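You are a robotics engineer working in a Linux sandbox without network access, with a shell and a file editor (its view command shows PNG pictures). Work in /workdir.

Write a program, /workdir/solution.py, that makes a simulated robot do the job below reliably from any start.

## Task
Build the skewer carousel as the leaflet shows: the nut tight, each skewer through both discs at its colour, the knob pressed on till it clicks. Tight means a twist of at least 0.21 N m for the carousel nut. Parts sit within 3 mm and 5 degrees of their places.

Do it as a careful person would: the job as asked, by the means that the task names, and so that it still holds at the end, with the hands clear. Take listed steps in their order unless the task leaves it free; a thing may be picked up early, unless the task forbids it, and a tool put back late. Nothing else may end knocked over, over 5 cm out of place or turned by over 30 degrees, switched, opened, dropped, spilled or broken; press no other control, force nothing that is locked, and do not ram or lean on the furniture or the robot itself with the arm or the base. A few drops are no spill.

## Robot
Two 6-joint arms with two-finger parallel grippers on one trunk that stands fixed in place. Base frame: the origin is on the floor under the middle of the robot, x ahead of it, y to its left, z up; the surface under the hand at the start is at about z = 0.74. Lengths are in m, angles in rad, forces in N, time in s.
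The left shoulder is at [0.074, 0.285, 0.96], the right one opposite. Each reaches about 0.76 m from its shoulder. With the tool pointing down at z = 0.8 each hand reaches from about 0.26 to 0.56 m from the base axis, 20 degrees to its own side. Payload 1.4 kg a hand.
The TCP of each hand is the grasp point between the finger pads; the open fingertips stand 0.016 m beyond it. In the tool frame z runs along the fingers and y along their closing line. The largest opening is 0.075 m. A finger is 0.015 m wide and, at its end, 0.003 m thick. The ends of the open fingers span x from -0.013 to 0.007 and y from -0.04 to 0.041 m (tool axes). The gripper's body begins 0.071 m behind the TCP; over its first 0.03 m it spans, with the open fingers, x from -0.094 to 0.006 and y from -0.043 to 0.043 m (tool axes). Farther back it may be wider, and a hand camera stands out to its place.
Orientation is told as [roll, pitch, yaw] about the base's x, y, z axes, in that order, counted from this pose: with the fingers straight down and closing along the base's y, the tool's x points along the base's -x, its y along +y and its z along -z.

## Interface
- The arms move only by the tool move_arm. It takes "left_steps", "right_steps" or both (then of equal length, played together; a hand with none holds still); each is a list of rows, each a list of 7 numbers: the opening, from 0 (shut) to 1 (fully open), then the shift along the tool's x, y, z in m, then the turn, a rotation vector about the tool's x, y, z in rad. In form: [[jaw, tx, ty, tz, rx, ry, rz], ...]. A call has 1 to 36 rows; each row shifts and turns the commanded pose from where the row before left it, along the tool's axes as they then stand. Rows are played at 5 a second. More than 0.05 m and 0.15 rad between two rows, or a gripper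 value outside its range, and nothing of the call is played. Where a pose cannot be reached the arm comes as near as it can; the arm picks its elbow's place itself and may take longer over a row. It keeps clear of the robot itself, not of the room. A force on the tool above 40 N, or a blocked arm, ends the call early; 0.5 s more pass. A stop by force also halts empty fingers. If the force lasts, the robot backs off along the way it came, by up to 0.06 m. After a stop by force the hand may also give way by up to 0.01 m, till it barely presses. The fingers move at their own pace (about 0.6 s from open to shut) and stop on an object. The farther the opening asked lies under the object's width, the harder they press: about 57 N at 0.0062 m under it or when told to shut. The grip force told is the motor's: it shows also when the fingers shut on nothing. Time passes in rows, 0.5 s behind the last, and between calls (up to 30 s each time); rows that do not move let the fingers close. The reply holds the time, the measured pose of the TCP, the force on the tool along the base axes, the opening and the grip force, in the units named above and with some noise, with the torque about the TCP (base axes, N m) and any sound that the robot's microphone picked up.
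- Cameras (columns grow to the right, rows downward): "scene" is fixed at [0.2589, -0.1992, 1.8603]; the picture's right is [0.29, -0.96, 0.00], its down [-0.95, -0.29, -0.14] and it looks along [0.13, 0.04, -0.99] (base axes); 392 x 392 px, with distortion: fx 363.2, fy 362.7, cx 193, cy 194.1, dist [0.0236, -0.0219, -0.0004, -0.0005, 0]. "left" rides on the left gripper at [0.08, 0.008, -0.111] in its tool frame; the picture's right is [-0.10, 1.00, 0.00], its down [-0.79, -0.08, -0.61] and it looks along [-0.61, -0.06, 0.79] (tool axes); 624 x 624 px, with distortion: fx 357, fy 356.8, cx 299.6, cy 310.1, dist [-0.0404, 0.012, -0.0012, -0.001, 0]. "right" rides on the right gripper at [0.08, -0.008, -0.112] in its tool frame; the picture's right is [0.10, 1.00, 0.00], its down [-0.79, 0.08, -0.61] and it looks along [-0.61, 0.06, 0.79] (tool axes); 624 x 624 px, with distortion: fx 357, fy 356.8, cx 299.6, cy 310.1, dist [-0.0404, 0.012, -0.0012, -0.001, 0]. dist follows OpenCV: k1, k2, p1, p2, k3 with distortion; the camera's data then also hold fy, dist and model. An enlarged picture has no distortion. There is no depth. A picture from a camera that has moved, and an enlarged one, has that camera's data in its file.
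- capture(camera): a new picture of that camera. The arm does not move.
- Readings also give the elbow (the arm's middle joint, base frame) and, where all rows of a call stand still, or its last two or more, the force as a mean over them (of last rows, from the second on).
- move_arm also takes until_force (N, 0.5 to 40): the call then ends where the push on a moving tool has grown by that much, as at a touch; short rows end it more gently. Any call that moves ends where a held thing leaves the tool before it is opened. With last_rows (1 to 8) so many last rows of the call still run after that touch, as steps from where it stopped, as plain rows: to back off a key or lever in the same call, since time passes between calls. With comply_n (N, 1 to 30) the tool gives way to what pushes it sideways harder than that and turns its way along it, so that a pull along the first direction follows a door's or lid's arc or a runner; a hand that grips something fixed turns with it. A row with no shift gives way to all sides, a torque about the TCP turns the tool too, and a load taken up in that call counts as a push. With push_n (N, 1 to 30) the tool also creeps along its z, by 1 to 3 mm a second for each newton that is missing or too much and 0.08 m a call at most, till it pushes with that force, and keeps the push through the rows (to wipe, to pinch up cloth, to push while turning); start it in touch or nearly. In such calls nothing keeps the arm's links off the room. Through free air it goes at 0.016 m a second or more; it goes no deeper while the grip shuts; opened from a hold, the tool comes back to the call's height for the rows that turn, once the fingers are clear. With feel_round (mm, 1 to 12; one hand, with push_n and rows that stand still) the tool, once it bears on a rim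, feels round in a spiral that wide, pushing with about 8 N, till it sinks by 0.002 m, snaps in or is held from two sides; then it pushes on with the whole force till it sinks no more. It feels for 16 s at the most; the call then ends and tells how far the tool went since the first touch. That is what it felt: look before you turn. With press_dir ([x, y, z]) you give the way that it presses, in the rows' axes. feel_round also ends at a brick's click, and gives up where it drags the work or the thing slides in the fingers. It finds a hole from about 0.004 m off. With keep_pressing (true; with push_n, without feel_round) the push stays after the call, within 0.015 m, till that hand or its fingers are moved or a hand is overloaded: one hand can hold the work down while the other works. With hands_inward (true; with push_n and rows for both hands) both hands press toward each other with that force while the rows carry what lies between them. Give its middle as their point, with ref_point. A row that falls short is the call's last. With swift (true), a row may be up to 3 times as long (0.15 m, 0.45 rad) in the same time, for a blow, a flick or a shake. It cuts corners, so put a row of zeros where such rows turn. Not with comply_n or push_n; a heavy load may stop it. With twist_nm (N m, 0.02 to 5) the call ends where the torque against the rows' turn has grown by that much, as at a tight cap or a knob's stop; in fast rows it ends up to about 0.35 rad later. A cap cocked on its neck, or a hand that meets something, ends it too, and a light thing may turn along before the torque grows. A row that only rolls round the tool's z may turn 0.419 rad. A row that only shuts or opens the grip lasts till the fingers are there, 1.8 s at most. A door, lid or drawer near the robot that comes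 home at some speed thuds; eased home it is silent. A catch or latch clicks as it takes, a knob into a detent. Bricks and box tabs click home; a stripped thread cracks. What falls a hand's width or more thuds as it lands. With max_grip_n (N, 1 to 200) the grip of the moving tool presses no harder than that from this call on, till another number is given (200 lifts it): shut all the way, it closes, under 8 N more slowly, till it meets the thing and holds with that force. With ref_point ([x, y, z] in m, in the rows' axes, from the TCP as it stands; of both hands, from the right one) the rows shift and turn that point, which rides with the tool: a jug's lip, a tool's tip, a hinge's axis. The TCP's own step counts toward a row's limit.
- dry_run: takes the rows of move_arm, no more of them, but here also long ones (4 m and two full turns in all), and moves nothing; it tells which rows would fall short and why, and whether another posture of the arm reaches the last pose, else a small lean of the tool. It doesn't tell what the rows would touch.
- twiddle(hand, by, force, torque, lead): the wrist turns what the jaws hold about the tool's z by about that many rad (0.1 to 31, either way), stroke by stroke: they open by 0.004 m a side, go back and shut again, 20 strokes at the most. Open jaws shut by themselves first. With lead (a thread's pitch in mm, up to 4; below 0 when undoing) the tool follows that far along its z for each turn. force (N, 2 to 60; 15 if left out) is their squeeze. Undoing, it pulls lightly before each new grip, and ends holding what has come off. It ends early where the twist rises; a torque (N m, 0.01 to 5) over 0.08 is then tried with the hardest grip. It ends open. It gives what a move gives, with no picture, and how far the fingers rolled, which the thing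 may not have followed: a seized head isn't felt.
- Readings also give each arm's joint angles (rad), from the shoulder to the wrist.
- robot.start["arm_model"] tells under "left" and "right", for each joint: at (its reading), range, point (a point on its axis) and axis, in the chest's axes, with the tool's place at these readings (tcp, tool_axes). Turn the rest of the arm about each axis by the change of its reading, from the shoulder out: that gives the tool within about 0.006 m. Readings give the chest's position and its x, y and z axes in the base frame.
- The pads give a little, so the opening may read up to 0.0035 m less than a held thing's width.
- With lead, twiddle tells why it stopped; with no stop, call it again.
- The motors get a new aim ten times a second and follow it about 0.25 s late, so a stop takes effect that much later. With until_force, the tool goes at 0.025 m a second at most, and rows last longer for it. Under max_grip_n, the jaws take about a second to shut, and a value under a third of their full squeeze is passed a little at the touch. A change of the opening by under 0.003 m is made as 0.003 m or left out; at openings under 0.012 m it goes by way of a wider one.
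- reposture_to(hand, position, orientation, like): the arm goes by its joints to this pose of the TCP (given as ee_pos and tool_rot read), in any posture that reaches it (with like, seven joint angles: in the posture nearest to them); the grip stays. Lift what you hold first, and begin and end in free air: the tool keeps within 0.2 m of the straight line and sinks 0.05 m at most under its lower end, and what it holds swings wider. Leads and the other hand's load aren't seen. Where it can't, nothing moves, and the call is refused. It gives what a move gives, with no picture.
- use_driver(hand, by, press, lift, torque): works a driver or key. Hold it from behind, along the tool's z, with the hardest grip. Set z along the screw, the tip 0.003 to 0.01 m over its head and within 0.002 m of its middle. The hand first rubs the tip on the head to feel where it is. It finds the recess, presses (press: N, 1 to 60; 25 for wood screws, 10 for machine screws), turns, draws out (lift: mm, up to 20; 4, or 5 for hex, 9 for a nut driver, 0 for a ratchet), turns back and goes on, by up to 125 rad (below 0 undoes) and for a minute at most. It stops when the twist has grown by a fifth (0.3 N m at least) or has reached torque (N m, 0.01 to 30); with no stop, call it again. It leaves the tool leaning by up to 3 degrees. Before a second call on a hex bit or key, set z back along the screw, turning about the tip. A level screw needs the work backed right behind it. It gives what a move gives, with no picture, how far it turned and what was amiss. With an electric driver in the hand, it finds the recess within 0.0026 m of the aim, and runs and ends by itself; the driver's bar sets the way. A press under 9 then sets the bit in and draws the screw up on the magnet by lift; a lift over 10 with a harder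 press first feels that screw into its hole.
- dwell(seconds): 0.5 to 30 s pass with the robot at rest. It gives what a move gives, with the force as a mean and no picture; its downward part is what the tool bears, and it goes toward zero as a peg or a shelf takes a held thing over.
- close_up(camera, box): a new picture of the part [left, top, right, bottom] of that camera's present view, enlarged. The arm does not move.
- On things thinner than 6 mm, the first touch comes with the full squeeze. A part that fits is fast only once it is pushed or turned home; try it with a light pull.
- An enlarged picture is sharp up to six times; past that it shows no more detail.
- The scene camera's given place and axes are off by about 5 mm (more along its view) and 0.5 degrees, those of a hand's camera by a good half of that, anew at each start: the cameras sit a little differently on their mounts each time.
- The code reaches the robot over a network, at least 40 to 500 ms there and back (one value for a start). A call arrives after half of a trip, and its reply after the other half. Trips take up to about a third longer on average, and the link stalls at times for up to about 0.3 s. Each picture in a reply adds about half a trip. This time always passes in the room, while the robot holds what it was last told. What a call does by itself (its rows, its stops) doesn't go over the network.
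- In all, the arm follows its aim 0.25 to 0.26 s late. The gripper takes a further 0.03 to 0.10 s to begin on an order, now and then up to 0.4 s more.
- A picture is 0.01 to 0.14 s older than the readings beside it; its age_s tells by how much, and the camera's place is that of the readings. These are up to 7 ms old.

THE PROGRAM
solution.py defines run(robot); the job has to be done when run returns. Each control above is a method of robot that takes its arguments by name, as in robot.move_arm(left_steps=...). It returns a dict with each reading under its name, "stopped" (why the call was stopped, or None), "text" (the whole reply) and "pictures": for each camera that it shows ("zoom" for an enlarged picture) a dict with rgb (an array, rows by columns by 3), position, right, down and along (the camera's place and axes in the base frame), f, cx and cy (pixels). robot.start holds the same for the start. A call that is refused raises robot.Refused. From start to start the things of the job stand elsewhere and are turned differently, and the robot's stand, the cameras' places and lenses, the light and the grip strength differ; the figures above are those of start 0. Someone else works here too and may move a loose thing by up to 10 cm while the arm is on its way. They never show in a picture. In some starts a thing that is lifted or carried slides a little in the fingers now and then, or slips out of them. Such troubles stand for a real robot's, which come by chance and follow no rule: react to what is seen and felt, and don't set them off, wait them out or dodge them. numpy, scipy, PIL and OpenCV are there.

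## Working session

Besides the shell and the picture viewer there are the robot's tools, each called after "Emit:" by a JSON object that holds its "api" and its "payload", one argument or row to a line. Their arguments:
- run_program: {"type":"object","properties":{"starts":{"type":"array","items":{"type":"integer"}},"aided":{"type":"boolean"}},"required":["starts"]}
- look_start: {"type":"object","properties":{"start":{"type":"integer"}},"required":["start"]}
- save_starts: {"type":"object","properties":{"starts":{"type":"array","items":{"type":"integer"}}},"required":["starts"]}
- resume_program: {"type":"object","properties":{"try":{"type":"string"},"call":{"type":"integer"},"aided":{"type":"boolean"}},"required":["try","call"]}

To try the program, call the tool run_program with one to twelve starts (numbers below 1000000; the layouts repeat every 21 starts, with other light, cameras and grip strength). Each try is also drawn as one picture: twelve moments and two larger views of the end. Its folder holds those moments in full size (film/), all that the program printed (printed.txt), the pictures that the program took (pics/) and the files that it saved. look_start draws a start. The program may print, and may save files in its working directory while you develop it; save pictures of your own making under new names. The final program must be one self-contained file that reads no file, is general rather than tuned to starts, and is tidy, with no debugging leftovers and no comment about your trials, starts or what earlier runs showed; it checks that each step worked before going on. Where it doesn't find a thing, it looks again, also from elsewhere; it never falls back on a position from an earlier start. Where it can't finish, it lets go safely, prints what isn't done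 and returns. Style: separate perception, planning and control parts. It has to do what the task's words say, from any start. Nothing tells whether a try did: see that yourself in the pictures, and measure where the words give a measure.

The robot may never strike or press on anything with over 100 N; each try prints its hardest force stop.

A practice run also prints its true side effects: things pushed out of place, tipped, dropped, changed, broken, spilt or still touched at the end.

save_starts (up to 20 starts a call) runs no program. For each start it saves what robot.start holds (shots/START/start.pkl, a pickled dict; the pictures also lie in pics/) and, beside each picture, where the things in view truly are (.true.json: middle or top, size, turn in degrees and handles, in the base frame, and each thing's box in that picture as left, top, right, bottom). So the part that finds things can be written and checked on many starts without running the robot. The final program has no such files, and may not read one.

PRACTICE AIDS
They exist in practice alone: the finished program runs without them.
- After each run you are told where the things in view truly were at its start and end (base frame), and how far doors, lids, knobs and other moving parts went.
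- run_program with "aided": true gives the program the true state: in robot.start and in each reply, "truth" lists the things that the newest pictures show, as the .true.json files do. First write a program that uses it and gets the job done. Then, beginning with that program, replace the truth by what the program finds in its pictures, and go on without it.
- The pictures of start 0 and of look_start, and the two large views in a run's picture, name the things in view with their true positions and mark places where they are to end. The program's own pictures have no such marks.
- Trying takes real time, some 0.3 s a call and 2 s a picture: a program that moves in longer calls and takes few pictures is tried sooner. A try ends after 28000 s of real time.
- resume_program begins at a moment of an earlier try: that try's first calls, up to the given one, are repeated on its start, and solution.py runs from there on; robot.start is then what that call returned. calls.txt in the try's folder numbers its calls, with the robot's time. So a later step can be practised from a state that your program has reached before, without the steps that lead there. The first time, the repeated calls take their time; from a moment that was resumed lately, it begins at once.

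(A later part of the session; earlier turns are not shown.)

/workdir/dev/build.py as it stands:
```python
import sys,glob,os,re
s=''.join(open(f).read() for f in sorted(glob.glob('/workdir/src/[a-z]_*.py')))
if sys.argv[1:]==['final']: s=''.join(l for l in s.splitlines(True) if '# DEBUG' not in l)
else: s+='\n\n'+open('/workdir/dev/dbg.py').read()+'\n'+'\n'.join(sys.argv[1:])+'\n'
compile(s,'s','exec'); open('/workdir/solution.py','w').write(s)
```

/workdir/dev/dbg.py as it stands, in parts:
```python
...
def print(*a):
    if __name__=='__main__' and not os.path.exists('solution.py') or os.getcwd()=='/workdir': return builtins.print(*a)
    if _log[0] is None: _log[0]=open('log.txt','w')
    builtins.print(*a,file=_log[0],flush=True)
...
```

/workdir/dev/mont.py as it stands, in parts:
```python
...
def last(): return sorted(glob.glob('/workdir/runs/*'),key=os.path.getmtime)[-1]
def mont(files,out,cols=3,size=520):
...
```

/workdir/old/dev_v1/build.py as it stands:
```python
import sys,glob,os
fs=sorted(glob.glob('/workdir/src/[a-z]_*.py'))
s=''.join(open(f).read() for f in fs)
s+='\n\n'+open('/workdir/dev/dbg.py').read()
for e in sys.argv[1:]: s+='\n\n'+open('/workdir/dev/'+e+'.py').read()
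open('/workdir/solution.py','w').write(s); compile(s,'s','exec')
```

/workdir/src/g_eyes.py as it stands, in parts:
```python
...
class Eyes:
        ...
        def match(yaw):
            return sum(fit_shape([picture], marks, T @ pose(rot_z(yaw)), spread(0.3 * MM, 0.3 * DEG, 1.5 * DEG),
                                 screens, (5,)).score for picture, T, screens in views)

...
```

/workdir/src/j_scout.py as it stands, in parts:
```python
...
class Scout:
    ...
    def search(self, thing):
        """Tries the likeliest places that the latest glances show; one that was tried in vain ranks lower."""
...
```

Emit:
{"api": "run_program", "payload": {
  "starts": [20,2101,2103,2105,2107]
}}

```text
start 20: the program ran to its end; ended at 1686 s after 874 calls; force stops 0; side effects: none; picture: runs/062_start20/film.png
truly, at the start (base frame, m): carousel foot middle [0.439, 0.108, 0.835], turned 177.0 degrees; drip pan middle [0.394, -0.137, 0.758], turned 137.0 degrees; short spacer middle [0.435, 0.443, 0.756], turned -90.0 degrees; silver skewer disc middle [0.522, 0.331, 0.758], turned -89.0 degrees; long spacer middle [0.69, 0.337, 0.77], turned -19.0 degrees; black skewer disc middle [0.356, 0.328, 0.758], turned -89.0 degrees; brass collar middle [0.33, 0.492, 0.755], turned 25.0 degrees; red skewer middle [0.357, -0.295, 0.809], turned -92.0 degrees; green skewer middle [0.429, -0.297, 0.809], turned -92.0 degrees; red skewer middle [0.393, -0.296, 0.809], turned -92.0 degrees; green skewer middle [0.537, -0.3, 0.809], turned -92.0 degrees; red skewer middle [0.465, -0.298, 0.809], turned -92.0 degrees; green skewer middle [0.573, -0.301, 0.809], turned -92.0 degrees; red skewer middle [0.501, -0.299, 0.809], turned -92.0 degrees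; green skewer middle [0.609, -0.302, 0.809], turned -92.0 degrees; carousel nut middle [0.613, -0.13, 0.755], turned 123.0 degrees
truly, at the end (base frame, m): carousel foot middle [0.361, 0.047, 0.835], turned 175.0 degrees; drip pan middle [0.361, 0.047, 0.762], turned 175.0 degrees; short spacer middle [0.361, 0.047, 0.78], turned 175.0 degrees; silver skewer disc middle [0.361, 0.047, 0.798], turned -95.0 degrees; black skewer disc middle [0.361, 0.047, 0.878], turned -97.0 degrees; brass collar middle [0.361, 0.047, 0.895], turned -97.0 degrees; red skewer middle [0.368, 0.102, 0.833], turned -36.0 degrees; green skewer middle [0.405, 0.081, 0.833], turned -51.0 degrees; red skewer middle [0.416, 0.04, 0.833], turned -66.0 degrees; green skewer middle [0.327, 0.091, 0.833], turned -37.0 degrees; red skewer middle [0.305, 0.053, 0.833], turned -37.0 degrees; green skewer middle [0.317, 0.012, 0.833], turned -37.0 degrees; red skewer middle [0.354, -0.009, 0.833], turned -37.0 degrees; green skewer middle [0.395, 0.002, 0.833], turned -51.0 degrees; carousel nut middle [0.361, 0.047, 0.909], turned 125.0 degrees; lifting knob middle [0.361, 0.047, 0.933], turned 109.0 degrees
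The nut is tight: 0.31 N m.
The carousel is built.

start 2101: the program ran to its end; ended at 1483 s after 958 calls; force stops 0; side effects: none; picture: runs/062_start2101/film.png
truly, at the start (base frame, m): carousel foot middle [0.459, -0.022, 0.835], turned -177.0 degrees; drip pan middle [0.352, -0.272, 0.758], turned -104.0 degrees; short spacer middle [0.444, 0.395, 0.756], turned 172.0 degrees; silver skewer disc middle [0.532, 0.218, 0.758], turned -89.0 degrees; long spacer middle [0.508, 0.336, 0.778], turned -56.0 degrees; black skewer disc middle [0.366, 0.214, 0.758], turned -89.0 degrees; brass collar middle [0.367, 0.404, 0.753], turned 22.0 degrees; red skewer middle [0.349, -0.397, 0.809], turned -88.0 degrees; green skewer middle [0.421, -0.395, 0.809], turned -88.0 degrees; red skewer middle [0.385, -0.396, 0.809], turned -88.0 degrees; green skewer middle [0.529, -0.392, 0.809], turned -88.0 degrees; red skewer middle [0.457, -0.394, 0.809], turned -88.0 degrees; green skewer middle [0.565, -0.391, 0.809], turned -88.0 degrees; red skewer middle [0.493, -0.393, 0.809], turned -88.0 degrees; green skewer middle [0.601, -0.39, 0.809], turned -88.0 degrees; carousel nut middle [0.595, -0.211, 0.755], turned -72.0 degrees
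truly, at the end (base frame, m): carousel foot middle [0.41, 0.002, 0.835], turned -172.0 degrees; drip pan middle [0.41, 0.002, 0.762], turned -82.0 degrees; short spacer middle [0.41, 0.002, 0.78], turned 98.0 degrees; silver skewer disc middle [0.41, 0.002, 0.798], turned -82.0 degrees; long spacer middle [0.41, 0.002, 0.838], turned -82.0 degrees; black skewer disc middle [0.41, 0.002, 0.878], turned -83.0 degrees; brass collar middle [0.41, 0.002, 0.895], turned -82.0 degrees; red skewer middle [0.354, -0.006, 0.833], turned -21.0 degrees; green skewer middle [0.453, -0.032, 0.833], turned -37.0 degrees; red skewer middle [0.466, 0.008, 0.833], turned -36.0 degrees; green skewer middle [0.445, 0.046, 0.833], turned -36.0 degrees; red skewer middle [0.417, -0.054, 0.833], turned -36.0 degrees; green skewer middle [0.366, 0.037, 0.833], turned -36.0 degrees; red skewer middle [0.403, 0.057, 0.833], turned -51.0 degrees; green skewer middle [0.376, -0.043, 0.833], turned -36.0 degrees; carousel nut middle [0.41, 0.002, 0.909], turned -45.0 degrees
The nut is tight: 0.36 N m.
The carousel is built.

start 2103: the program ran to its end; ended at 1528 s after 915 calls; force stops 0; side effects: none; picture: runs/062_start2103/film.png
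truly, at the start (base frame, m): carousel foot middle [0.435, 0.004, 0.835], turned -85.0 degrees; drip pan middle [0.436, -0.227, 0.758], turned 117.0 degrees; short spacer middle [0.474, 0.334, 0.756], turned 177.0 degrees; silver skewer disc middle [0.543, 0.225, 0.758], turned -87.0 degrees; long spacer middle [0.597, 0.381, 0.778], turned 112.0 degrees; black skewer disc middle [0.352, 0.225, 0.758], turned -177.0 degrees; brass collar middle [0.372, 0.398, 0.755], turned -39.0 degrees; red skewer middle [0.344, -0.364, 0.809], turned -93.0 degrees; green skewer middle [0.416, -0.368, 0.809], turned -93.0 degrees; red skewer middle [0.38, -0.366, 0.809], turned -93.0 degrees; green skewer middle [0.524, -0.373, 0.809], turned -93.0 degrees; red skewer middle [0.452, -0.369, 0.809], turned -93.0 degrees; green skewer middle [0.56, -0.375, 0.809], turned -93.0 degrees; red skewer middle [0.488, -0.371, 0.809], turned -93.0 degrees; green skewer middle [0.596, -0.377, 0.809], turned -93.0 degrees; wheel board middle [0.458, 0.271, 0.744], turned -87.0 degrees
truly, at the end (base frame, m): carousel foot middle [0.386, 0.003, 0.835], turned -85.0 degrees; drip pan middle [0.386, 0.003, 0.762], turned 95.0 degrees; short spacer middle [0.386, 0.003, 0.78], turned 95.0 degrees; silver skewer disc middle [0.386, 0.003, 0.798], turned -85.0 degrees; long spacer middle [0.386, 0.003, 0.838], turned 94.0 degrees; black skewer disc middle [0.386, 0.003, 0.878], turned -176.0 degrees; brass collar middle [0.386, 0.003, 0.895], turned -87.0 degrees; red skewer middle [0.389, -0.054, 0.833], turned -45.0 degrees; green skewer middle [0.428, -0.034, 0.833], turned -45.0 degrees; red skewer middle [0.441, 0.006, 0.833], turned -46.0 degrees; green skewer middle [0.422, 0.044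, 0.833], turned -44.0 degrees; red skewer middle [0.382, 0.059, 0.833], turned -46.0 degrees; green skewer middle [0.343, 0.04, 0.833], turned -30.0 degrees; red skewer middle [0.33, -0.002, 0.833], turned -29.0 degrees; green skewer middle [0.349, -0.039, 0.833], turned -43.0 degrees; carousel nut middle [0.386, 0.003, 0.909], turned 36.0 degrees
The nut is tight: 0.33 N m.
The carousel is built.

start 2105: the program ran to its end; ended at 1374 s after 893 calls; force stops 0; side effects: none; picture: runs/062_start2105/film.png
truly, at the start (base frame, m): carousel foot middle [0.472, 0.022, 0.835], turned -89.0 degrees; drip pan middle [0.384, -0.214, 0.758], turned -6.0 degrees; short spacer middle [0.305, 0.438, 0.748], turned 68.0 degrees; silver skewer disc middle [0.544, 0.242, 0.758], turned -99.0 degrees; long spacer middle [0.602, 0.36, 0.778], turned 53.0 degrees; black skewer disc middle [0.38, 0.267, 0.758], turned -99.0 degrees; brass collar middle [0.407, 0.379, 0.755], turned 97.0 degrees; red skewer middle [0.345, -0.354, 0.809], turned -89.0 degrees; green skewer middle [0.417, -0.352, 0.809], turned -89.0 degrees; red skewer middle [0.381, -0.353, 0.809], turned -89.0 degrees; green skewer middle [0.524, -0.35, 0.809], turned -89.0 degrees; red skewer middle [0.452, -0.351, 0.809], turned -89.0 degrees; green skewer middle [0.56, -0.349, 0.809], turned -89.0 degrees; red skewer middle [0.488, -0.351, 0.809], turned -89.0 degrees; green skewer middle [0.596, -0.348, 0.809], turned -89.0 degrees; carousel nut middle [0.614, -0.137, 0.755], turned 27.0 degrees
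truly, at the end (base frame, m): carousel foot middle [0.378, -0.001, 0.835], turned -90.0 degrees; drip pan middle [0.378, -0.001, 0.762], turned 0.0 degrees; silver skewer disc middle [0.378, -0.001, 0.798], turned -91.0 degrees; long spacer middle [0.377, -0.001, 0.838], turned 0.0 degrees; black skewer disc middle [0.378, -0.001, 0.878], turned -92.0 degrees; brass collar middle [0.378, -0.001, 0.895], turned -1.0 degrees; red skewer middle [0.433, -0.004, 0.833], turned -46.0 degrees; green skewer middle [0.419, 0.037, 0.833], turned -46.0 degrees; red skewer middle [0.38, 0.055, 0.833], turned -31.0 degrees; green skewer middle [0.34, 0.039, 0.833], turned -32.0 degrees; red skewer middle [0.322, -0.001, 0.833], turned -32.0 degrees; green skewer middle [0.338, -0.04, 0.833], turned -47.0 degrees; red skewer middle [0.377, -0.058, 0.833], turned -46.0 degrees; green skewer middle [0.416, -0.042, 0.833], turned -47.0 degrees; carousel nut middle [0.378, -0.001, 0.909], turned 28.0 degrees; lifting knob middle [0.378, -0.001, 0.933], turned -64.0 degrees
The nut is tight: 0.36 N m.
The carousel is built.

start 2107: the program ran to its end; ended at 2063 s after 1139 calls; force stops 0; side effects: none; picture: runs/062_start2107/film.png
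truly, at the start (base frame, m): carousel foot middle [0.529, 0.033, 0.835], turned 177.0 degrees; drip pan middle [0.379, -0.23, 0.758], turned 176.0 degrees; short spacer middle [0.387, 0.381, 0.756], turned 154.0 degrees; silver skewer disc middle [0.538, 0.248, 0.758], turned -90.0 degrees; long spacer middle [0.608, 0.383, 0.778], turned -157.0 degrees; black skewer disc middle [0.372, 0.248, 0.758], turned -90.0 degrees; brass collar middle [0.346, 0.447, 0.751], turned -115.0 degrees; red skewer middle [0.348, -0.343, 0.809], turned -95.0 degrees; green skewer middle [0.419, -0.35, 0.809], turned -95.0 degrees; red skewer middle [0.384, -0.347, 0.809], turned -95.0 degrees; green skewer middle [0.527, -0.36, 0.809], turned -95.0 degrees; red skewer middle [0.455, -0.353, 0.809], turned -95.0 degrees; green skewer middle [0.563, -0.364, 0.809], turned -95.0 degrees; red skewer middle [0.491, -0.357, 0.809], turned -95.0 degrees; green skewer middle [0.599, -0.367, 0.809], turned -95.0 degrees; carousel nut middle [0.555, -0.151, 0.755], turned -13.0 degrees
truly, at the end (base frame, m): carousel foot middle [0.403, -0.001, 0.835], turned 176.0 degrees; drip pan middle [0.403, -0.001, 0.762], turned 176.0 degrees; short spacer middle [0.403, -0.001, 0.78], turned 86.0 degrees; silver skewer disc middle [0.403, -0.001, 0.798], turned -95.0 degrees; black skewer disc middle [0.403, -0.001, 0.878], turned -94.0 degrees; brass collar middle [0.403, -0.001, 0.895], turned 84.0 degrees; red skewer middle [0.348, 0.002, 0.833], turned -39.0 degrees; green skewer middle [0.44, -0.044, 0.833], turned -54.0 degrees; red skewer middle [0.459, -0.006, 0.833], turned -54.0 degrees; green skewer middle [0.366, 0.041, 0.833], turned -39.0 degrees; red skewer middle [0.399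, -0.057, 0.833], turned -54.0 degrees; green skewer middle [0.36, -0.038, 0.833], turned -39.0 degrees; red skewer middle [0.408, 0.054, 0.833], turned -41.0 degrees; green skewer middle [0.445, 0.035, 0.833], turned -39.0 degrees; carousel nut middle [0.403, -0.001, 0.909], turned -26.0 degrees; lifting knob middle [0.403, -0.001, 0.933], turned 101.0 degrees
Trouble at "put the drip pan on": the drip pan does not go on the bar
The nut is tight: 0.37 N m.
The carousel is built.
```

View /workdir/runs/062_start2101/film.png

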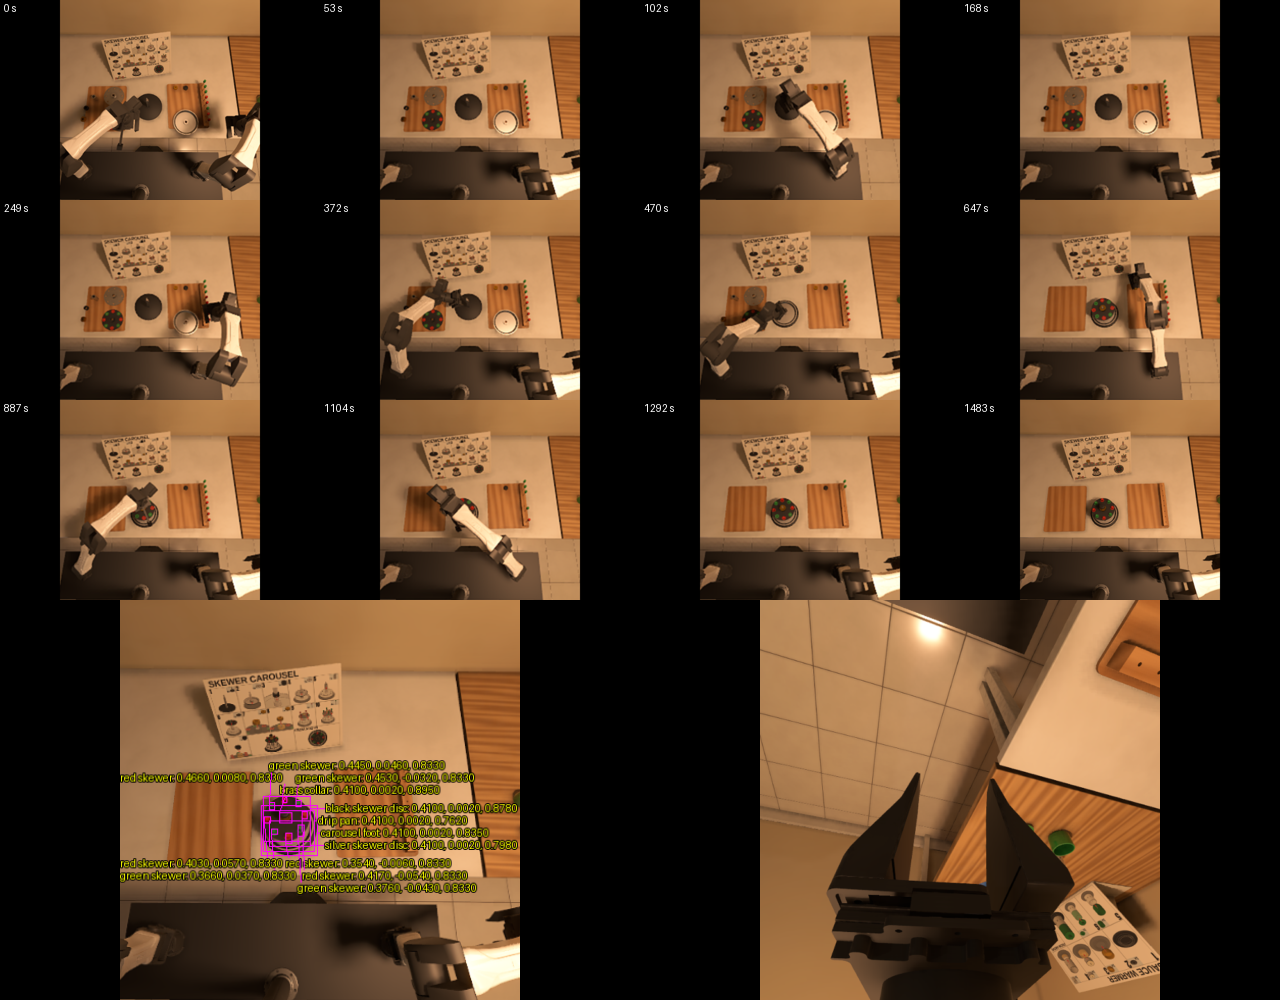

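```bash
cd /workdir; ls runs/062_start2107 runs/062_start2107/film; ls runs/062_start2107/pics | wc -l; sed -n 125,135p runs/062_start2107/calls.txt | cut -c1-200; grep -c . runs/062_start2107/calls.txt
```

```text
runs/062_start2107:
calls.txt
film
film.png
pics
printed.txt
solution.py

runs/062_start2107/film:
00_0s.png
01_71s.png
02_121s.png
03_222s.png
04_325s.png
05_512s.png
06_703s.png
07_1015s.png
08_1186s.png
09_1471s.png
10_1719s.png
11_2063s.png
526
125 392.8 s move_arm
126 394.3 s move_arm
127 395.5 s move_arm
128 396.6 s move_arm
129 398.3 s move_arm
130 399.6 s move_arm
131 401.4 s move_arm
132 403.1 s move_arm
133 404.6 s move_arm
134 406.1 s move_arm
135 407.4 s move_arm
1139
```

```bash
cd /workdir; python3 dev/build.py STOP_AT=2 MAX_FAILS=3
```

```text
(no output)
```

Emit:
{"api": "run_program", "payload": {
  "starts": [2107,1034],
  "aided": true
}}

```text
start 2107: the program ran to its end; ended at 491 s after 183 calls; force stops 0; side effects: none; picture: runs/063_start2107/film.png
truly, at the start (base frame, m): carousel foot middle [0.529, 0.033, 0.835], turned 177.0 degrees; drip pan middle [0.379, -0.23, 0.758], turned 176.0 degrees; short spacer middle [0.387, 0.381, 0.756], turned 154.0 degrees; silver skewer disc middle [0.538, 0.248, 0.758], turned -90.0 degrees; long spacer middle [0.608, 0.383, 0.778], turned -157.0 degrees; black skewer disc middle [0.372, 0.248, 0.758], turned -90.0 degrees; brass collar middle [0.346, 0.447, 0.751], turned -115.0 degrees; red skewer middle [0.348, -0.343, 0.809], turned -95.0 degrees; green skewer middle [0.419, -0.35, 0.809], turned -95.0 degrees; red skewer middle [0.384, -0.347, 0.809], turned -95.0 degrees; green skewer middle [0.527, -0.36, 0.809], turned -95.0 degrees; red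 skewer middle [0.455, -0.353, 0.809], turned -95.0 degrees; green skewer middle [0.563, -0.364, 0.809], turned -95.0 degrees; red skewer middle [0.491, -0.357, 0.809], turned -95.0 degrees; green skewer middle [0.599, -0.367, 0.809], turned -95.0 degrees; carousel nut middle [0.555, -0.151, 0.755], turned -13.0 degrees
truly, at the end (base frame, m): carousel foot middle [0.402, 0.0, 0.835], turned 176.0 degrees; drip pan middle [0.402, 0.0, 0.762], turned 175.0 degrees; short spacer middle [0.387, 0.381, 0.756], turned 154.0 degrees; silver skewer disc middle [0.538, 0.248, 0.758], turned -90.0 degrees; long spacer middle [0.608, 0.383, 0.778], turned -157.0 degrees; black skewer disc middle [0.372, 0.248, 0.758], turned -90.0 degrees; brass collar middle [0.346, 0.447, 0.751], turned -115.0 degrees; red skewer middle [0.348, -0.343, 0.809], turned -95.0 degrees; green skewer middle [0.419, -0.35, 0.809], turned -95.0 degrees; red skewer middle [0.384, -0.347, 0.809], turned -95.0 degrees; green skewer middle [0.527, -0.36, 0.809], turned -95.0 degrees; red skewer middle [0.455, -0.353, 0.809], turned -95.0 degrees; green skewer middle [0.563, -0.364, 0.809], turned -95.0 degrees; red skewer middle [0.491, -0.357, 0.809], turned -95.0 degrees; green skewer middle [0.599, -0.367, 0.809], turned -95.0 degrees; carousel nut middle [0.555, -0.151, 0.755], turned -13.0 degrees
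steps done 2 fails 0 calls 183 real 270 cpu 64 MB 526

start 1034: the program ran to its end; ended at 409 s after 187 calls; force stops 0; side effects: none; picture: runs/063_start1034/film.png
truly, at the start (base frame, m): carousel foot middle [0.472, 0.022, 0.835], turned -89.0 degrees; drip pan middle [0.384, -0.214, 0.758], turned -6.0 degrees; short spacer middle [0.305, 0.438, 0.748], turned 68.0 degrees; silver skewer disc middle [0.544, 0.242, 0.758], turned -99.0 degrees; long spacer middle [0.602, 0.36, 0.778], turned 53.0 degrees; black skewer disc middle [0.38, 0.267, 0.758], turned -99.0 degrees; brass collar middle [0.407, 0.379, 0.755], turned 97.0 degrees; red skewer middle [0.345, -0.354, 0.809], turned -89.0 degrees; green skewer middle [0.417, -0.352, 0.809], turned -89.0 degrees; red skewer middle [0.381, -0.353, 0.809], turned -89.0 degrees; green skewer middle [0.524, -0.35, 0.809], turned -89.0 degrees; red skewer middle [0.452, -0.351, 0.809], turned -89.0 degrees; green skewer middle [0.56, -0.349, 0.809], turned -89.0 degrees; red skewer middle [0.488, -0.351, 0.809], turned -89.0 degrees; green skewer middle [0.596, -0.348, 0.809], turned -89.0 degrees; carousel nut middle [0.614, -0.137, 0.755], turned 27.0 degrees
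truly, at the end (base frame, m): carousel foot middle [0.377, -0.001, 0.835], turned -89.0 degrees; drip pan middle [0.377, -0.001, 0.762], turned 1.0 degrees; short spacer middle [0.305, 0.438, 0.748], turned 68.0 degrees; silver skewer disc middle [0.544, 0.242, 0.758], turned -99.0 degrees; long spacer middle [0.602, 0.36, 0.778], turned 53.0 degrees; black skewer disc middle [0.38, 0.267, 0.758], turned -99.0 degrees; brass collar middle [0.407, 0.379, 0.755], turned 97.0 degrees; red skewer middle [0.345, -0.354, 0.809], turned -89.0 degrees; green skewer middle [0.417, -0.352, 0.809], turned -89.0 degrees; red skewer middle [0.381, -0.353, 0.809], turned -89.0 degrees; green skewer middle [0.524, -0.35, 0.809], turned -89.0 degrees; red skewer middle [0.453, -0.351, 0.809], turned -89.0 degrees; green skewer middle [0.56, -0.349, 0.809], turned -89.0 degrees; red skewer middle [0.488, -0.351, 0.809], turned -89.0 degrees; green skewer middle [0.596, -0.348, 0.809], turned -89.0 degrees; carousel nut middle [0.614, -0.137, 0.755], turned 27.0 degrees
steps done 2 fails 0 calls 187 real 247 cpu 65 MB 522
```

```bash
cd /workdir; for s in 2107 1034; do echo == $s; sed -n '/^pick drip/,$p' runs/063_start$s/log.txt | cut -c1-170; done; ls runs/062_start2107/pics | sed -n '130,200p' | grep png | tr '\n' ' '
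```

```text
== 2107
pick drip pan left direct  cost 0.1 lean 50 at [ 367.  -227.5  746.1] tilt 1
    c147 r travel off [ 3.1 -1.7 -0.8] rot 0.4 F [ 1.3 -0.3 -0.2] Mz 0.02 gap 39.8
    c149 l travel off [-0.9  0.5  2.1] rot 0.3 F [ 0.  -1.2  1. ] Mz -0.02 gap 46.0
  [62 c150 l] look drip pan 0.71 tilt 0.8 err [-8.7  0.7  5.5] yaw 1.0 true tilt 0 change [ 3.3 -1.8  7.5] [-0.4 -0.5 -0. ]
  [63 c152 l] look drip pan 0.63 tilt 0.5 err [-10.1   1.2   1.9] yaw 0.3 true tilt 0 change [-0.7 -2.1  1.9] [-0.1 -0.2 -0.7]
    c154 l sink off [-1.1  0.6  0.5] rot 0.2 F [0.  1.1 1.6] Mz 0.02 gap 46.0
    c157 l shut off [ 0.9 -0.  -0.3] rot 0.4 F [-1.3  2.8  1.9] Mz 0.02 gap 31.3
  [64 c159 l] load drip pan 0.73 tilt 1.6 err [-9.2  1.2  3.3] yaw 0.9 true tilt 2 change [ 0.7 -0.7  0.2] [-0.3  0.3  0. ]
    c160 l travel off [-3.8  4.2 -4.7] rot 2.1 F [-0.8  1.  -1.9] Mz 0.06 gap 31.3
  [65 c162 l] look foot 0.75 tilt 0.5 err [-8.6  4.   2.2] yaw -2.4 true tilt 0 change [ 1.  -1.6  2.2] [-0.3  0.  -1.9]
  [66 c163 l] load drip pan 0.69 tilt 2.2 err [-9.1  4.   0.2] yaw 0.8 true tilt 2 change [ 0.1 -0.1 -0.3] [ 0.1 -0.   0. ]
    c164 l sink off [-0.5  0.1 -0.9] rot 0.3 F [ 0.1 -0.6 -0.2] Mz 0.01 gap 31.3
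    c168 l gate off [-0.6  0.6 -2. ] rot 0.2 F [ 2.6 -0.1 -1.8] Mz 0.00 gap 31.3
    c169 l sink off [0.6 0.  0.5] rot 0.4 F [-2.3  1.8 -1.7] Mz -0.03 gap 31.3
    c170 l sink off [-0.   0.4  0.3] rot 0.2 F [-3.4  1.2 -0.2] Mz 0.01 gap 31.3
    c170 l gate off [-0.   0.4  0.3] rot 0.2 F [-3.4  1.2 -0.2] Mz 0.01 gap 31.3
    c171 l sink off [ 1.  -1.7 13.4] rot 1.0 F [-1.9  1.   1.3] Mz 0.07 gap 31.3 STOP
    c172 l sink off [ 0.9 -1.9  9.6] rot 0.9 F [-1.7 -0.3 -3.3] Mz 0.02 gap 31.3 STOP
    c173 l sink off [ 1.1 -1.7  5.3] rot 0.6 F [-3.9  2.5  5.8] Mz 0.13 gap 31.3
    c174 l sink off [ 0.7 -1.2 -0.1] rot 0.3 F [ 0.1 -1.3 -0.5] Mz 0.03 gap 31.3
    c175 l sink off [ 1.1 -1.9 68.4] rot 0.5 F [ 1.6 -2.8 -6.7] Mz -0.01 gap 31.3 STOP
    c176 l sink off [ 1.  -1.5 41.8] rot 0.5 F [ 3.4 -3.8 -6.2] Mz 0.03 gap 31.3 STOP
    c177 l sink off [ 1.3 -1.7  6.3] rot 0.5 F [ 0.7 -1.9  1.1] Mz 0.04 gap 31.3
    c178 l sink off [ 1.1 -1.8  1.2] rot 0.5 F [-0.7  1.5  3.8] Mz 0.00 gap 31.3
release at 64.2 planned 63.0 seat 12.0
  [67 c182 l] look foot 0.72 tilt 0.2 err [-9.   4.6  1.3] yaw -2.0 true tilt 0 change [ 0.4 -1.   1.2] [ 0.   0.  -0.9]
  [68 c183 l] rider drip pan 0.76 tilt 0.1 err [-9.1  5.1  0.7] yaw -0.3 true tilt 0 change [-0.   0.1  0.1] [0.  0.  0.2]
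DONE 2 put the drip pan on call 183 t=489 real 270
STOPPED
== 1034
pick drip pan left direct  cost 0.0 lean 50 at [ 393.5 -210.9  745.7] tilt 1
    c150 r travel off [-0.  -0.7 -1.1] rot 0.3 F [ 0.2 -1.2 -1.2] Mz -0.04 gap 39.9
    c152 l travel off [-2.8  0.8 -1. ] rot 0.4 F [-2.7  3.9  0.7] Mz 0.03 gap 46.0
  [64 c153 l] look drip pan 0.67 tilt 0.3 err [20.7 -1.4  2.8] yaw 1.8 true tilt 0 change [11.6 -3.4  5.3] [ 0.1 -0.9  1.9]
  [65 c155 l] look drip pan 0.62 tilt 0.5 err [16.5  1.1  2. ] yaw 0.2 true tilt 0 change [ 4.4 -2.4  3.4] [-0.1 -0.3 -0.1]
    c160 l sink off [0.  0.1 2.4] rot 0.4 F [-2.7  5.9  2.8] Mz -0.03 gap 46.0
    c161 l sink off [ 0.6 -1.3  0.8] rot 0.4 F [-3.2  4.4  1.6] Mz 0.02 gap 46.0
    c163 l shut off [-0.1 -0.9  0.7] rot 0.2 F [-0.2  1.2  1.3] Mz 0.03 gap 31.2
  [66 c165 l] load drip pan 0.71 tilt 1.6 err [15.   1.6  1.7] yaw 0.3 true tilt 2 change [ 1.5 -1.2  0.4] [-0.3 -0.6 -0. ]
    c166 l travel off [-5.2  4.6 -5.8] rot 2.1 F [ 0.6 -1.2 -1.6] Mz 0.04 gap 31.2
  [67 c168 l] look foot 0.72 tilt 0.4 err [13.1  4.1 -1.2] yaw -1.7 true tilt 0 change [-2.5 -5.3 -1.2] [-0.3  0.2 -0.3]
  [68 c169 l] load drip pan 0.62 tilt 2.0 err [13.2  5.  -1.4] yaw -2.3 true tilt 2 change [-0.3  0.2 -0.2] [-0.1  0.1  0. ]
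    c170 l sink off [-0.4  0.9  0.5] rot 0.3 F [ 0.   0.2 -0.5] Mz -0.01 gap 31.2
    c174 l gate off [ 0.3 -0.9  0.2] rot 0.3 F [ 1.3 -0.9 -2.2] Mz -0.05 gap 31.2
    c175 l sink off [-1.   0.9  1.3] rot 0.3 F [ 0.3  0.  -0.3] Mz 0.04 gap 31.2
    c176 l sink off [-0.1 -0.1 -0.2] rot 0.5 F [-0.9  1.6 -1.2] Mz 0.00 gap 31.2
    c176 l gate off [-0.1 -0.1 -0.2] rot 0.5 F [-0.9  1.6 -1.2] Mz 0.00 gap 31.2
    c177 l sink off [ 0.8 -2.7  1.9] rot 0.5 F [-0.1 -0.3  0.4] Mz -0.02 gap 31.2
    c178 l sink off [ 1.4 -1.7  0.7] rot 1.0 F [ 2.  -2.4 -0.7] Mz 0.02 gap 31.2
    c179 l sink off [ 1.  -2.  71.6] rot 1.2 F [ 6.1 -5.5 -6.4] Mz -0.14 gap 31.2 STOP
    c180 l sink off [ 1.9 -2.   4.1] rot 0.4 F [-0.9 -1.4  0.6] Mz -0.05 gap 31.2
    c181 l sink off [ 1.7 -2.3  2.9] rot 1.0 F [-1.4 -2.   0.4] Mz -0.01 gap 31.2
    c182 l sink off [ 2.2 -1.7  2. ] rot 0.8 F [ 0.3 -0.3  0.1] Mz -0.10 gap 31.2
release at 67.0 planned 65.0 seat 12.0
  [69 c186 l] look foot 0.78 tilt 0.1 err [12.9  3.4 -0.3] yaw -1.9 true tilt 0 change [-0.8 -3.  -0.1] [-0.   0.1 -0.4]
  [70 c187 l] rider drip pan 0.82 tilt 0.1 err [13.2  4.6 -0.1] yaw -1.0 true tilt 0 change [0. 0. 0.] [-0.   0.   0.6]
DONE 2 put the drip pan on call 187 t=409 real 247
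STOPPED
106_zoom.png 1071_zoom.png 1072_zoom.png 1073_zoom.png 1074_zoom.png 1086_zoom.png 1087_zoom.png 1088_zoom.png 1089_zoom.png 109_zoom.png 1101_zoom.png 1102_zoom.png 1105_zoom.png 1107_zoom.png 1116_zoom.png 1117_zoom.png 1119_zoom.png 1120_zoom.png 1121_zoom.png 1122_zoom.png 1128_zoom.png 1129_zoom.png 112_zoom.png 1130_zoom.png 1131_zoom.png 1148_zoom.png 1149_zoom.png 114_zoom.png 1151_zoom.png 1153_zoom.png 1161_zoom.png 1164_zoom.png 1165_zoom.png 1166_zoom.png 116_zoom.png 1172_zoom.png 
```

```bash
cd /workdir; grep -n close_up runs/062_start2107/calls.txt | awk '$2>420 && $2<1020 {printf "%s(%d) ", $1,$2}' | sed -E 's/[0-9]+://g'; echo; ls runs/062_start2107/pics | grep png | sed 's/_.*//' | sort -n | awk '$1>135 && $1<480' | tr '\n' ' '; cat dev/mont.py
```

```text
147(423) 148(424) 152(443) 154(446) 159(453) 161(462) 162(462) 163(463) 170(476) 222(542) 274(613) 302(648) 354(716) 383(754) 390(764) 391(764) 392(765) 430(820) 431(821) 434(827) 436(829) 443(839) 445(847) 446(848) 447(848) 462(874) 463(874) 465(880) 467(883) 472(890) 474(898) 475(899) 476(900) 492(926) 493(927) 496(937) 498(939) 503(946) 505(953) 506(954) 507(955) 521(979) 522(979) 525(985) 527(987) 535(998) 537(1007) 538(1007) 539(1008) 
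137 139 143 145 148 151 153 179 180 185 187 192 195 196 197 204 259 313 342 396 426 433 434 435 474 475 479 import sys,glob,cv2,numpy as np,os
def last(): return sorted(glob.glob('/workdir/runs/*'),key=os.path.getmtime)[-1]
def mont(files,out,cols=3,size=520):
    ims=[]
    for f in files:
        im=cv2.imread(f) if isinstance(f,str) else f
        im=cv2.resize(im,(size,size),interpolation=cv2.INTER_AREA)
        if isinstance(f,str): cv2.putText(im,os.path.basename(f)[:-4],(4,16),0,0.55,(255,255,0),1)
        ims.append(im)
    while len(ims)%cols: ims.append(np.zeros_like(ims[0]))
    cv2.imwrite(out,np.vstack([np.hstack(ims[i:i+cols]) for i in range(0,len(ims),cols)]))
if __name__=='__main__':
    d=sys.argv[1]; d=last() if d=='-' else glob.glob('/workdir/runs/'+d+'*')[0]
    fs=sorted(glob.glob(d+'/pics/'+sys.argv[2]+'.png'))
    if len(sys.argv)>5: fs=eval('fs['+sys.argv[5]+']')
    print(len(fs)); mont(fs,'/workdir/pics/m.png',int(sys.argv[3]),int(sys.argv[4]))
```

```bash
cd /workdir; python3 - <<'E'
import sys; sys.path.insert(0,'dev')
from mont import mont
mont(['runs/062_start2107/pics/%d_zoom.png'%n for n in (185,187,192,195,197,204,259,313,342,396,426,435)],'pics/m.png',4,390)
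E
```

```text
(no output)
```

View /workdir/pics/m.png

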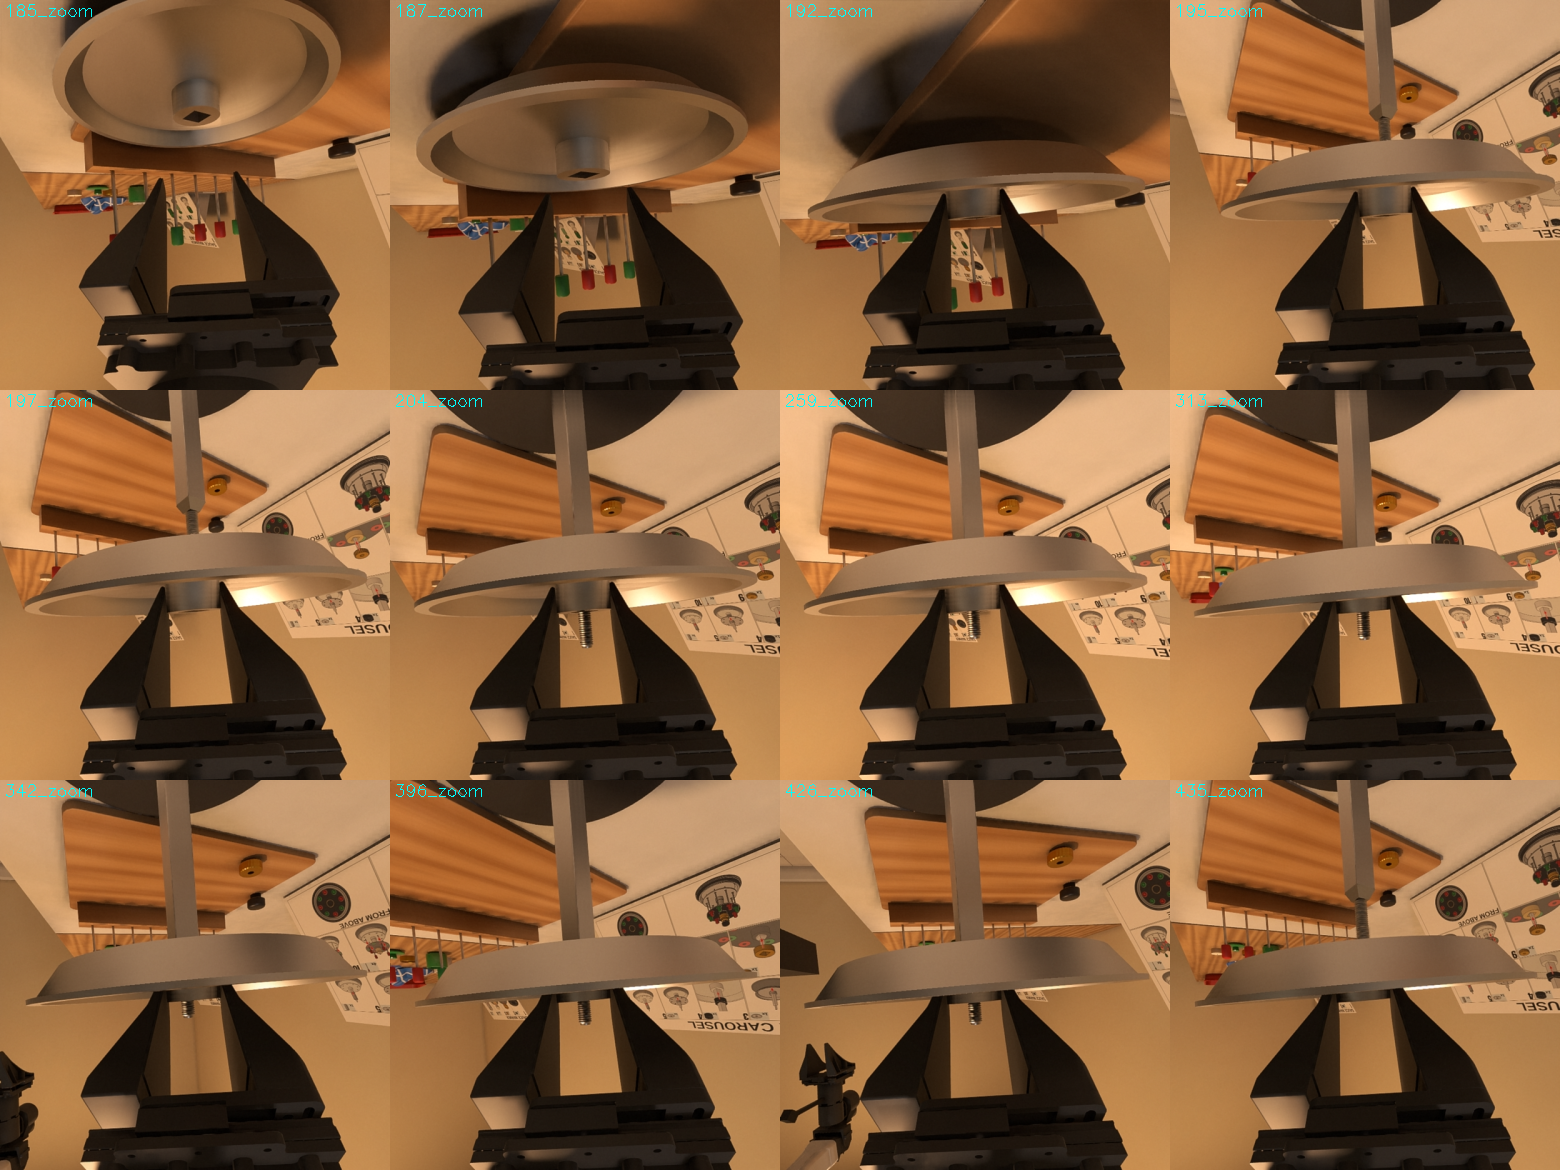

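```bash
cd /workdir; cat > dev/t_off.py <<'E'
import glob,re,numpy as np,collections
R=collections.defaultdict(list)
for f in sorted(glob.glob('runs/0[3-6]*/log.txt')):
    if int(f[5:8])<38: continue
    part=None
    for l in open(f):
        m=re.match(r'pick ([a-z ]+) (left|right)',l)
        if m: part=m[1]; first=None; gates=0; blocked=[]; fy=ly=None; cen=False
        if part is None: continue
        m=re.search(r'\] (look foot|load [a-z ]+|slid [a-z ]+) [01]\.\d\d.*yaw (\S+)',l)
        if m and not gates:
            if 'foot' in m[1]: fy=float(m[2])
            else: ly=float(m[2])
        if ' gate off' in l: gates+=1
        if l.startswith('BLOCKED'): blocked.append(float(l.split()[-1]))
        if l.startswith('centre'): cen=True
        m=re.search(r'sink off \[(.*?)\]',l)
        if m: last=np.array(m[1].split(),float)
        if l.startswith('release') and fy is not None and ly is not None:
            R[part].append((f[5:-8],np.hypot(*last[:2]),fy-ly,[b for b in blocked if 140<b<165],cen)); part=None
for p in ('drip pan','short spacer','silver disc','long spacer','black disc','brass collar'):
    print(p,len(R[p]),'xy off',np.sort([r[1] for r in R[p]]).round(1)[[len(R[p])//2,-3,-2,-1]],'|yaw| sorted',np.sort([abs(r[2]) for r in R[p]]).round(1)[[len(R[p])//2,-5,-4,-3,-2,-1]])
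    print('    ',[(r[0],round(r[2],1),r[3][:5]) for r in R[p] if r[3]])
print(np.round([r[2] for r in R['drip pan']],1))
E
python3 dev/t_off.py; grep -h "^BLOCKED at 1[456]" runs/04[3-9]_start23/log.txt | tr '\n' ' '
```

```text
drip pan 31 xy off [2.1 3.5 3.7 4. ] |yaw| sorted [1.1 2.6 2.7 2.9 3.  3.2]
     [('043_start23', 1.1, [151.4]), ('053_start55', 2.3, [153.7, 153.3]), ('057_start37', 2.9, [153.8, 153.7]), ('061_start1034', -1.0, [149.7, 152.0, 150.3, 156.6, 152.1])]
short spacer 28 xy off [1.2 1.8 1.9 1.9] |yaw| sorted [1.3 1.9 2.  2.4 2.6 7.6]
     [('053_start42', 7.6, [153.9]), ('057_start39', 1.4, [153.1]), ('061_start1034', 2.4, [154.0])]
silver disc 28 xy off [1.3 2.2 2.2 2.5] |yaw| sorted [1.5 1.8 1.9 2.  2.3 2.4]
     [('038_start43', 1.9, [148.2]), ('053_start42', 2.3, [154.2])]
long spacer 28 xy off [1.2 1.6 1.7 2.7] |yaw| sorted [1.4 2.  2.  2.1 2.3 5.2]
     [('038_start67', -2.0, [153.9, 154.5]), ('042_start26', -2.3, [153.2]), ('061_start97', 5.2, [153.6])]
black disc 28 xy off [0.6 1.3 1.3 1.4] |yaw| sorted [1.7 2.1 2.3 2.7 3.1 3.5]
     [('038_start36', -1.8, [153.4, 153.7]), ('042_start24', -2.3, [153.4]), ('042_start26', -2.1, [153.2]), ('042_start53', -3.5, [153.6]), ('043_start29', -1.9, [152.3])]
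brass collar 27 xy off [0.6 1.1 1.1 1.1] |yaw| sorted [0.5 0.8 0.8 1.2 1.4 1.7]
     [('038_start43', 0.4, [153.3, 153.4, 154.3, 153.5, 154.6]), ('057_start40', -0.6, [154.5])]
[ 1.1 -0.7  2.7  1.7 -0.8  0.6  0.2 -1.9 -0.1  1.1 -2.5  2.   0.2  1.6
  1.   1.5  1.3  2.6  2.3 -3.   2.9 -0.9 -0.5 -0.2  0.4  1.6 -2.  -1.
  0.2  0.6 -3.2]
BLOCKED at 151.4 BLOCKED at 153.4 BLOCKED at 154.1 BLOCKED at 158.8 BLOCKED at 158.5 BLOCKED at 158.6 BLOCKED at 153.3 BLOCKED at 153.6 BLOCKED at 154.2 BLOCKED at 155.0 BLOCKED at 154.5 BLOCKED at 155.8 BLOCKED at 152.9 BLOCKED at 154.9 BLOCKED at 153.3 BLOCKED at 149.9 BLOCKED at 147.7 
```

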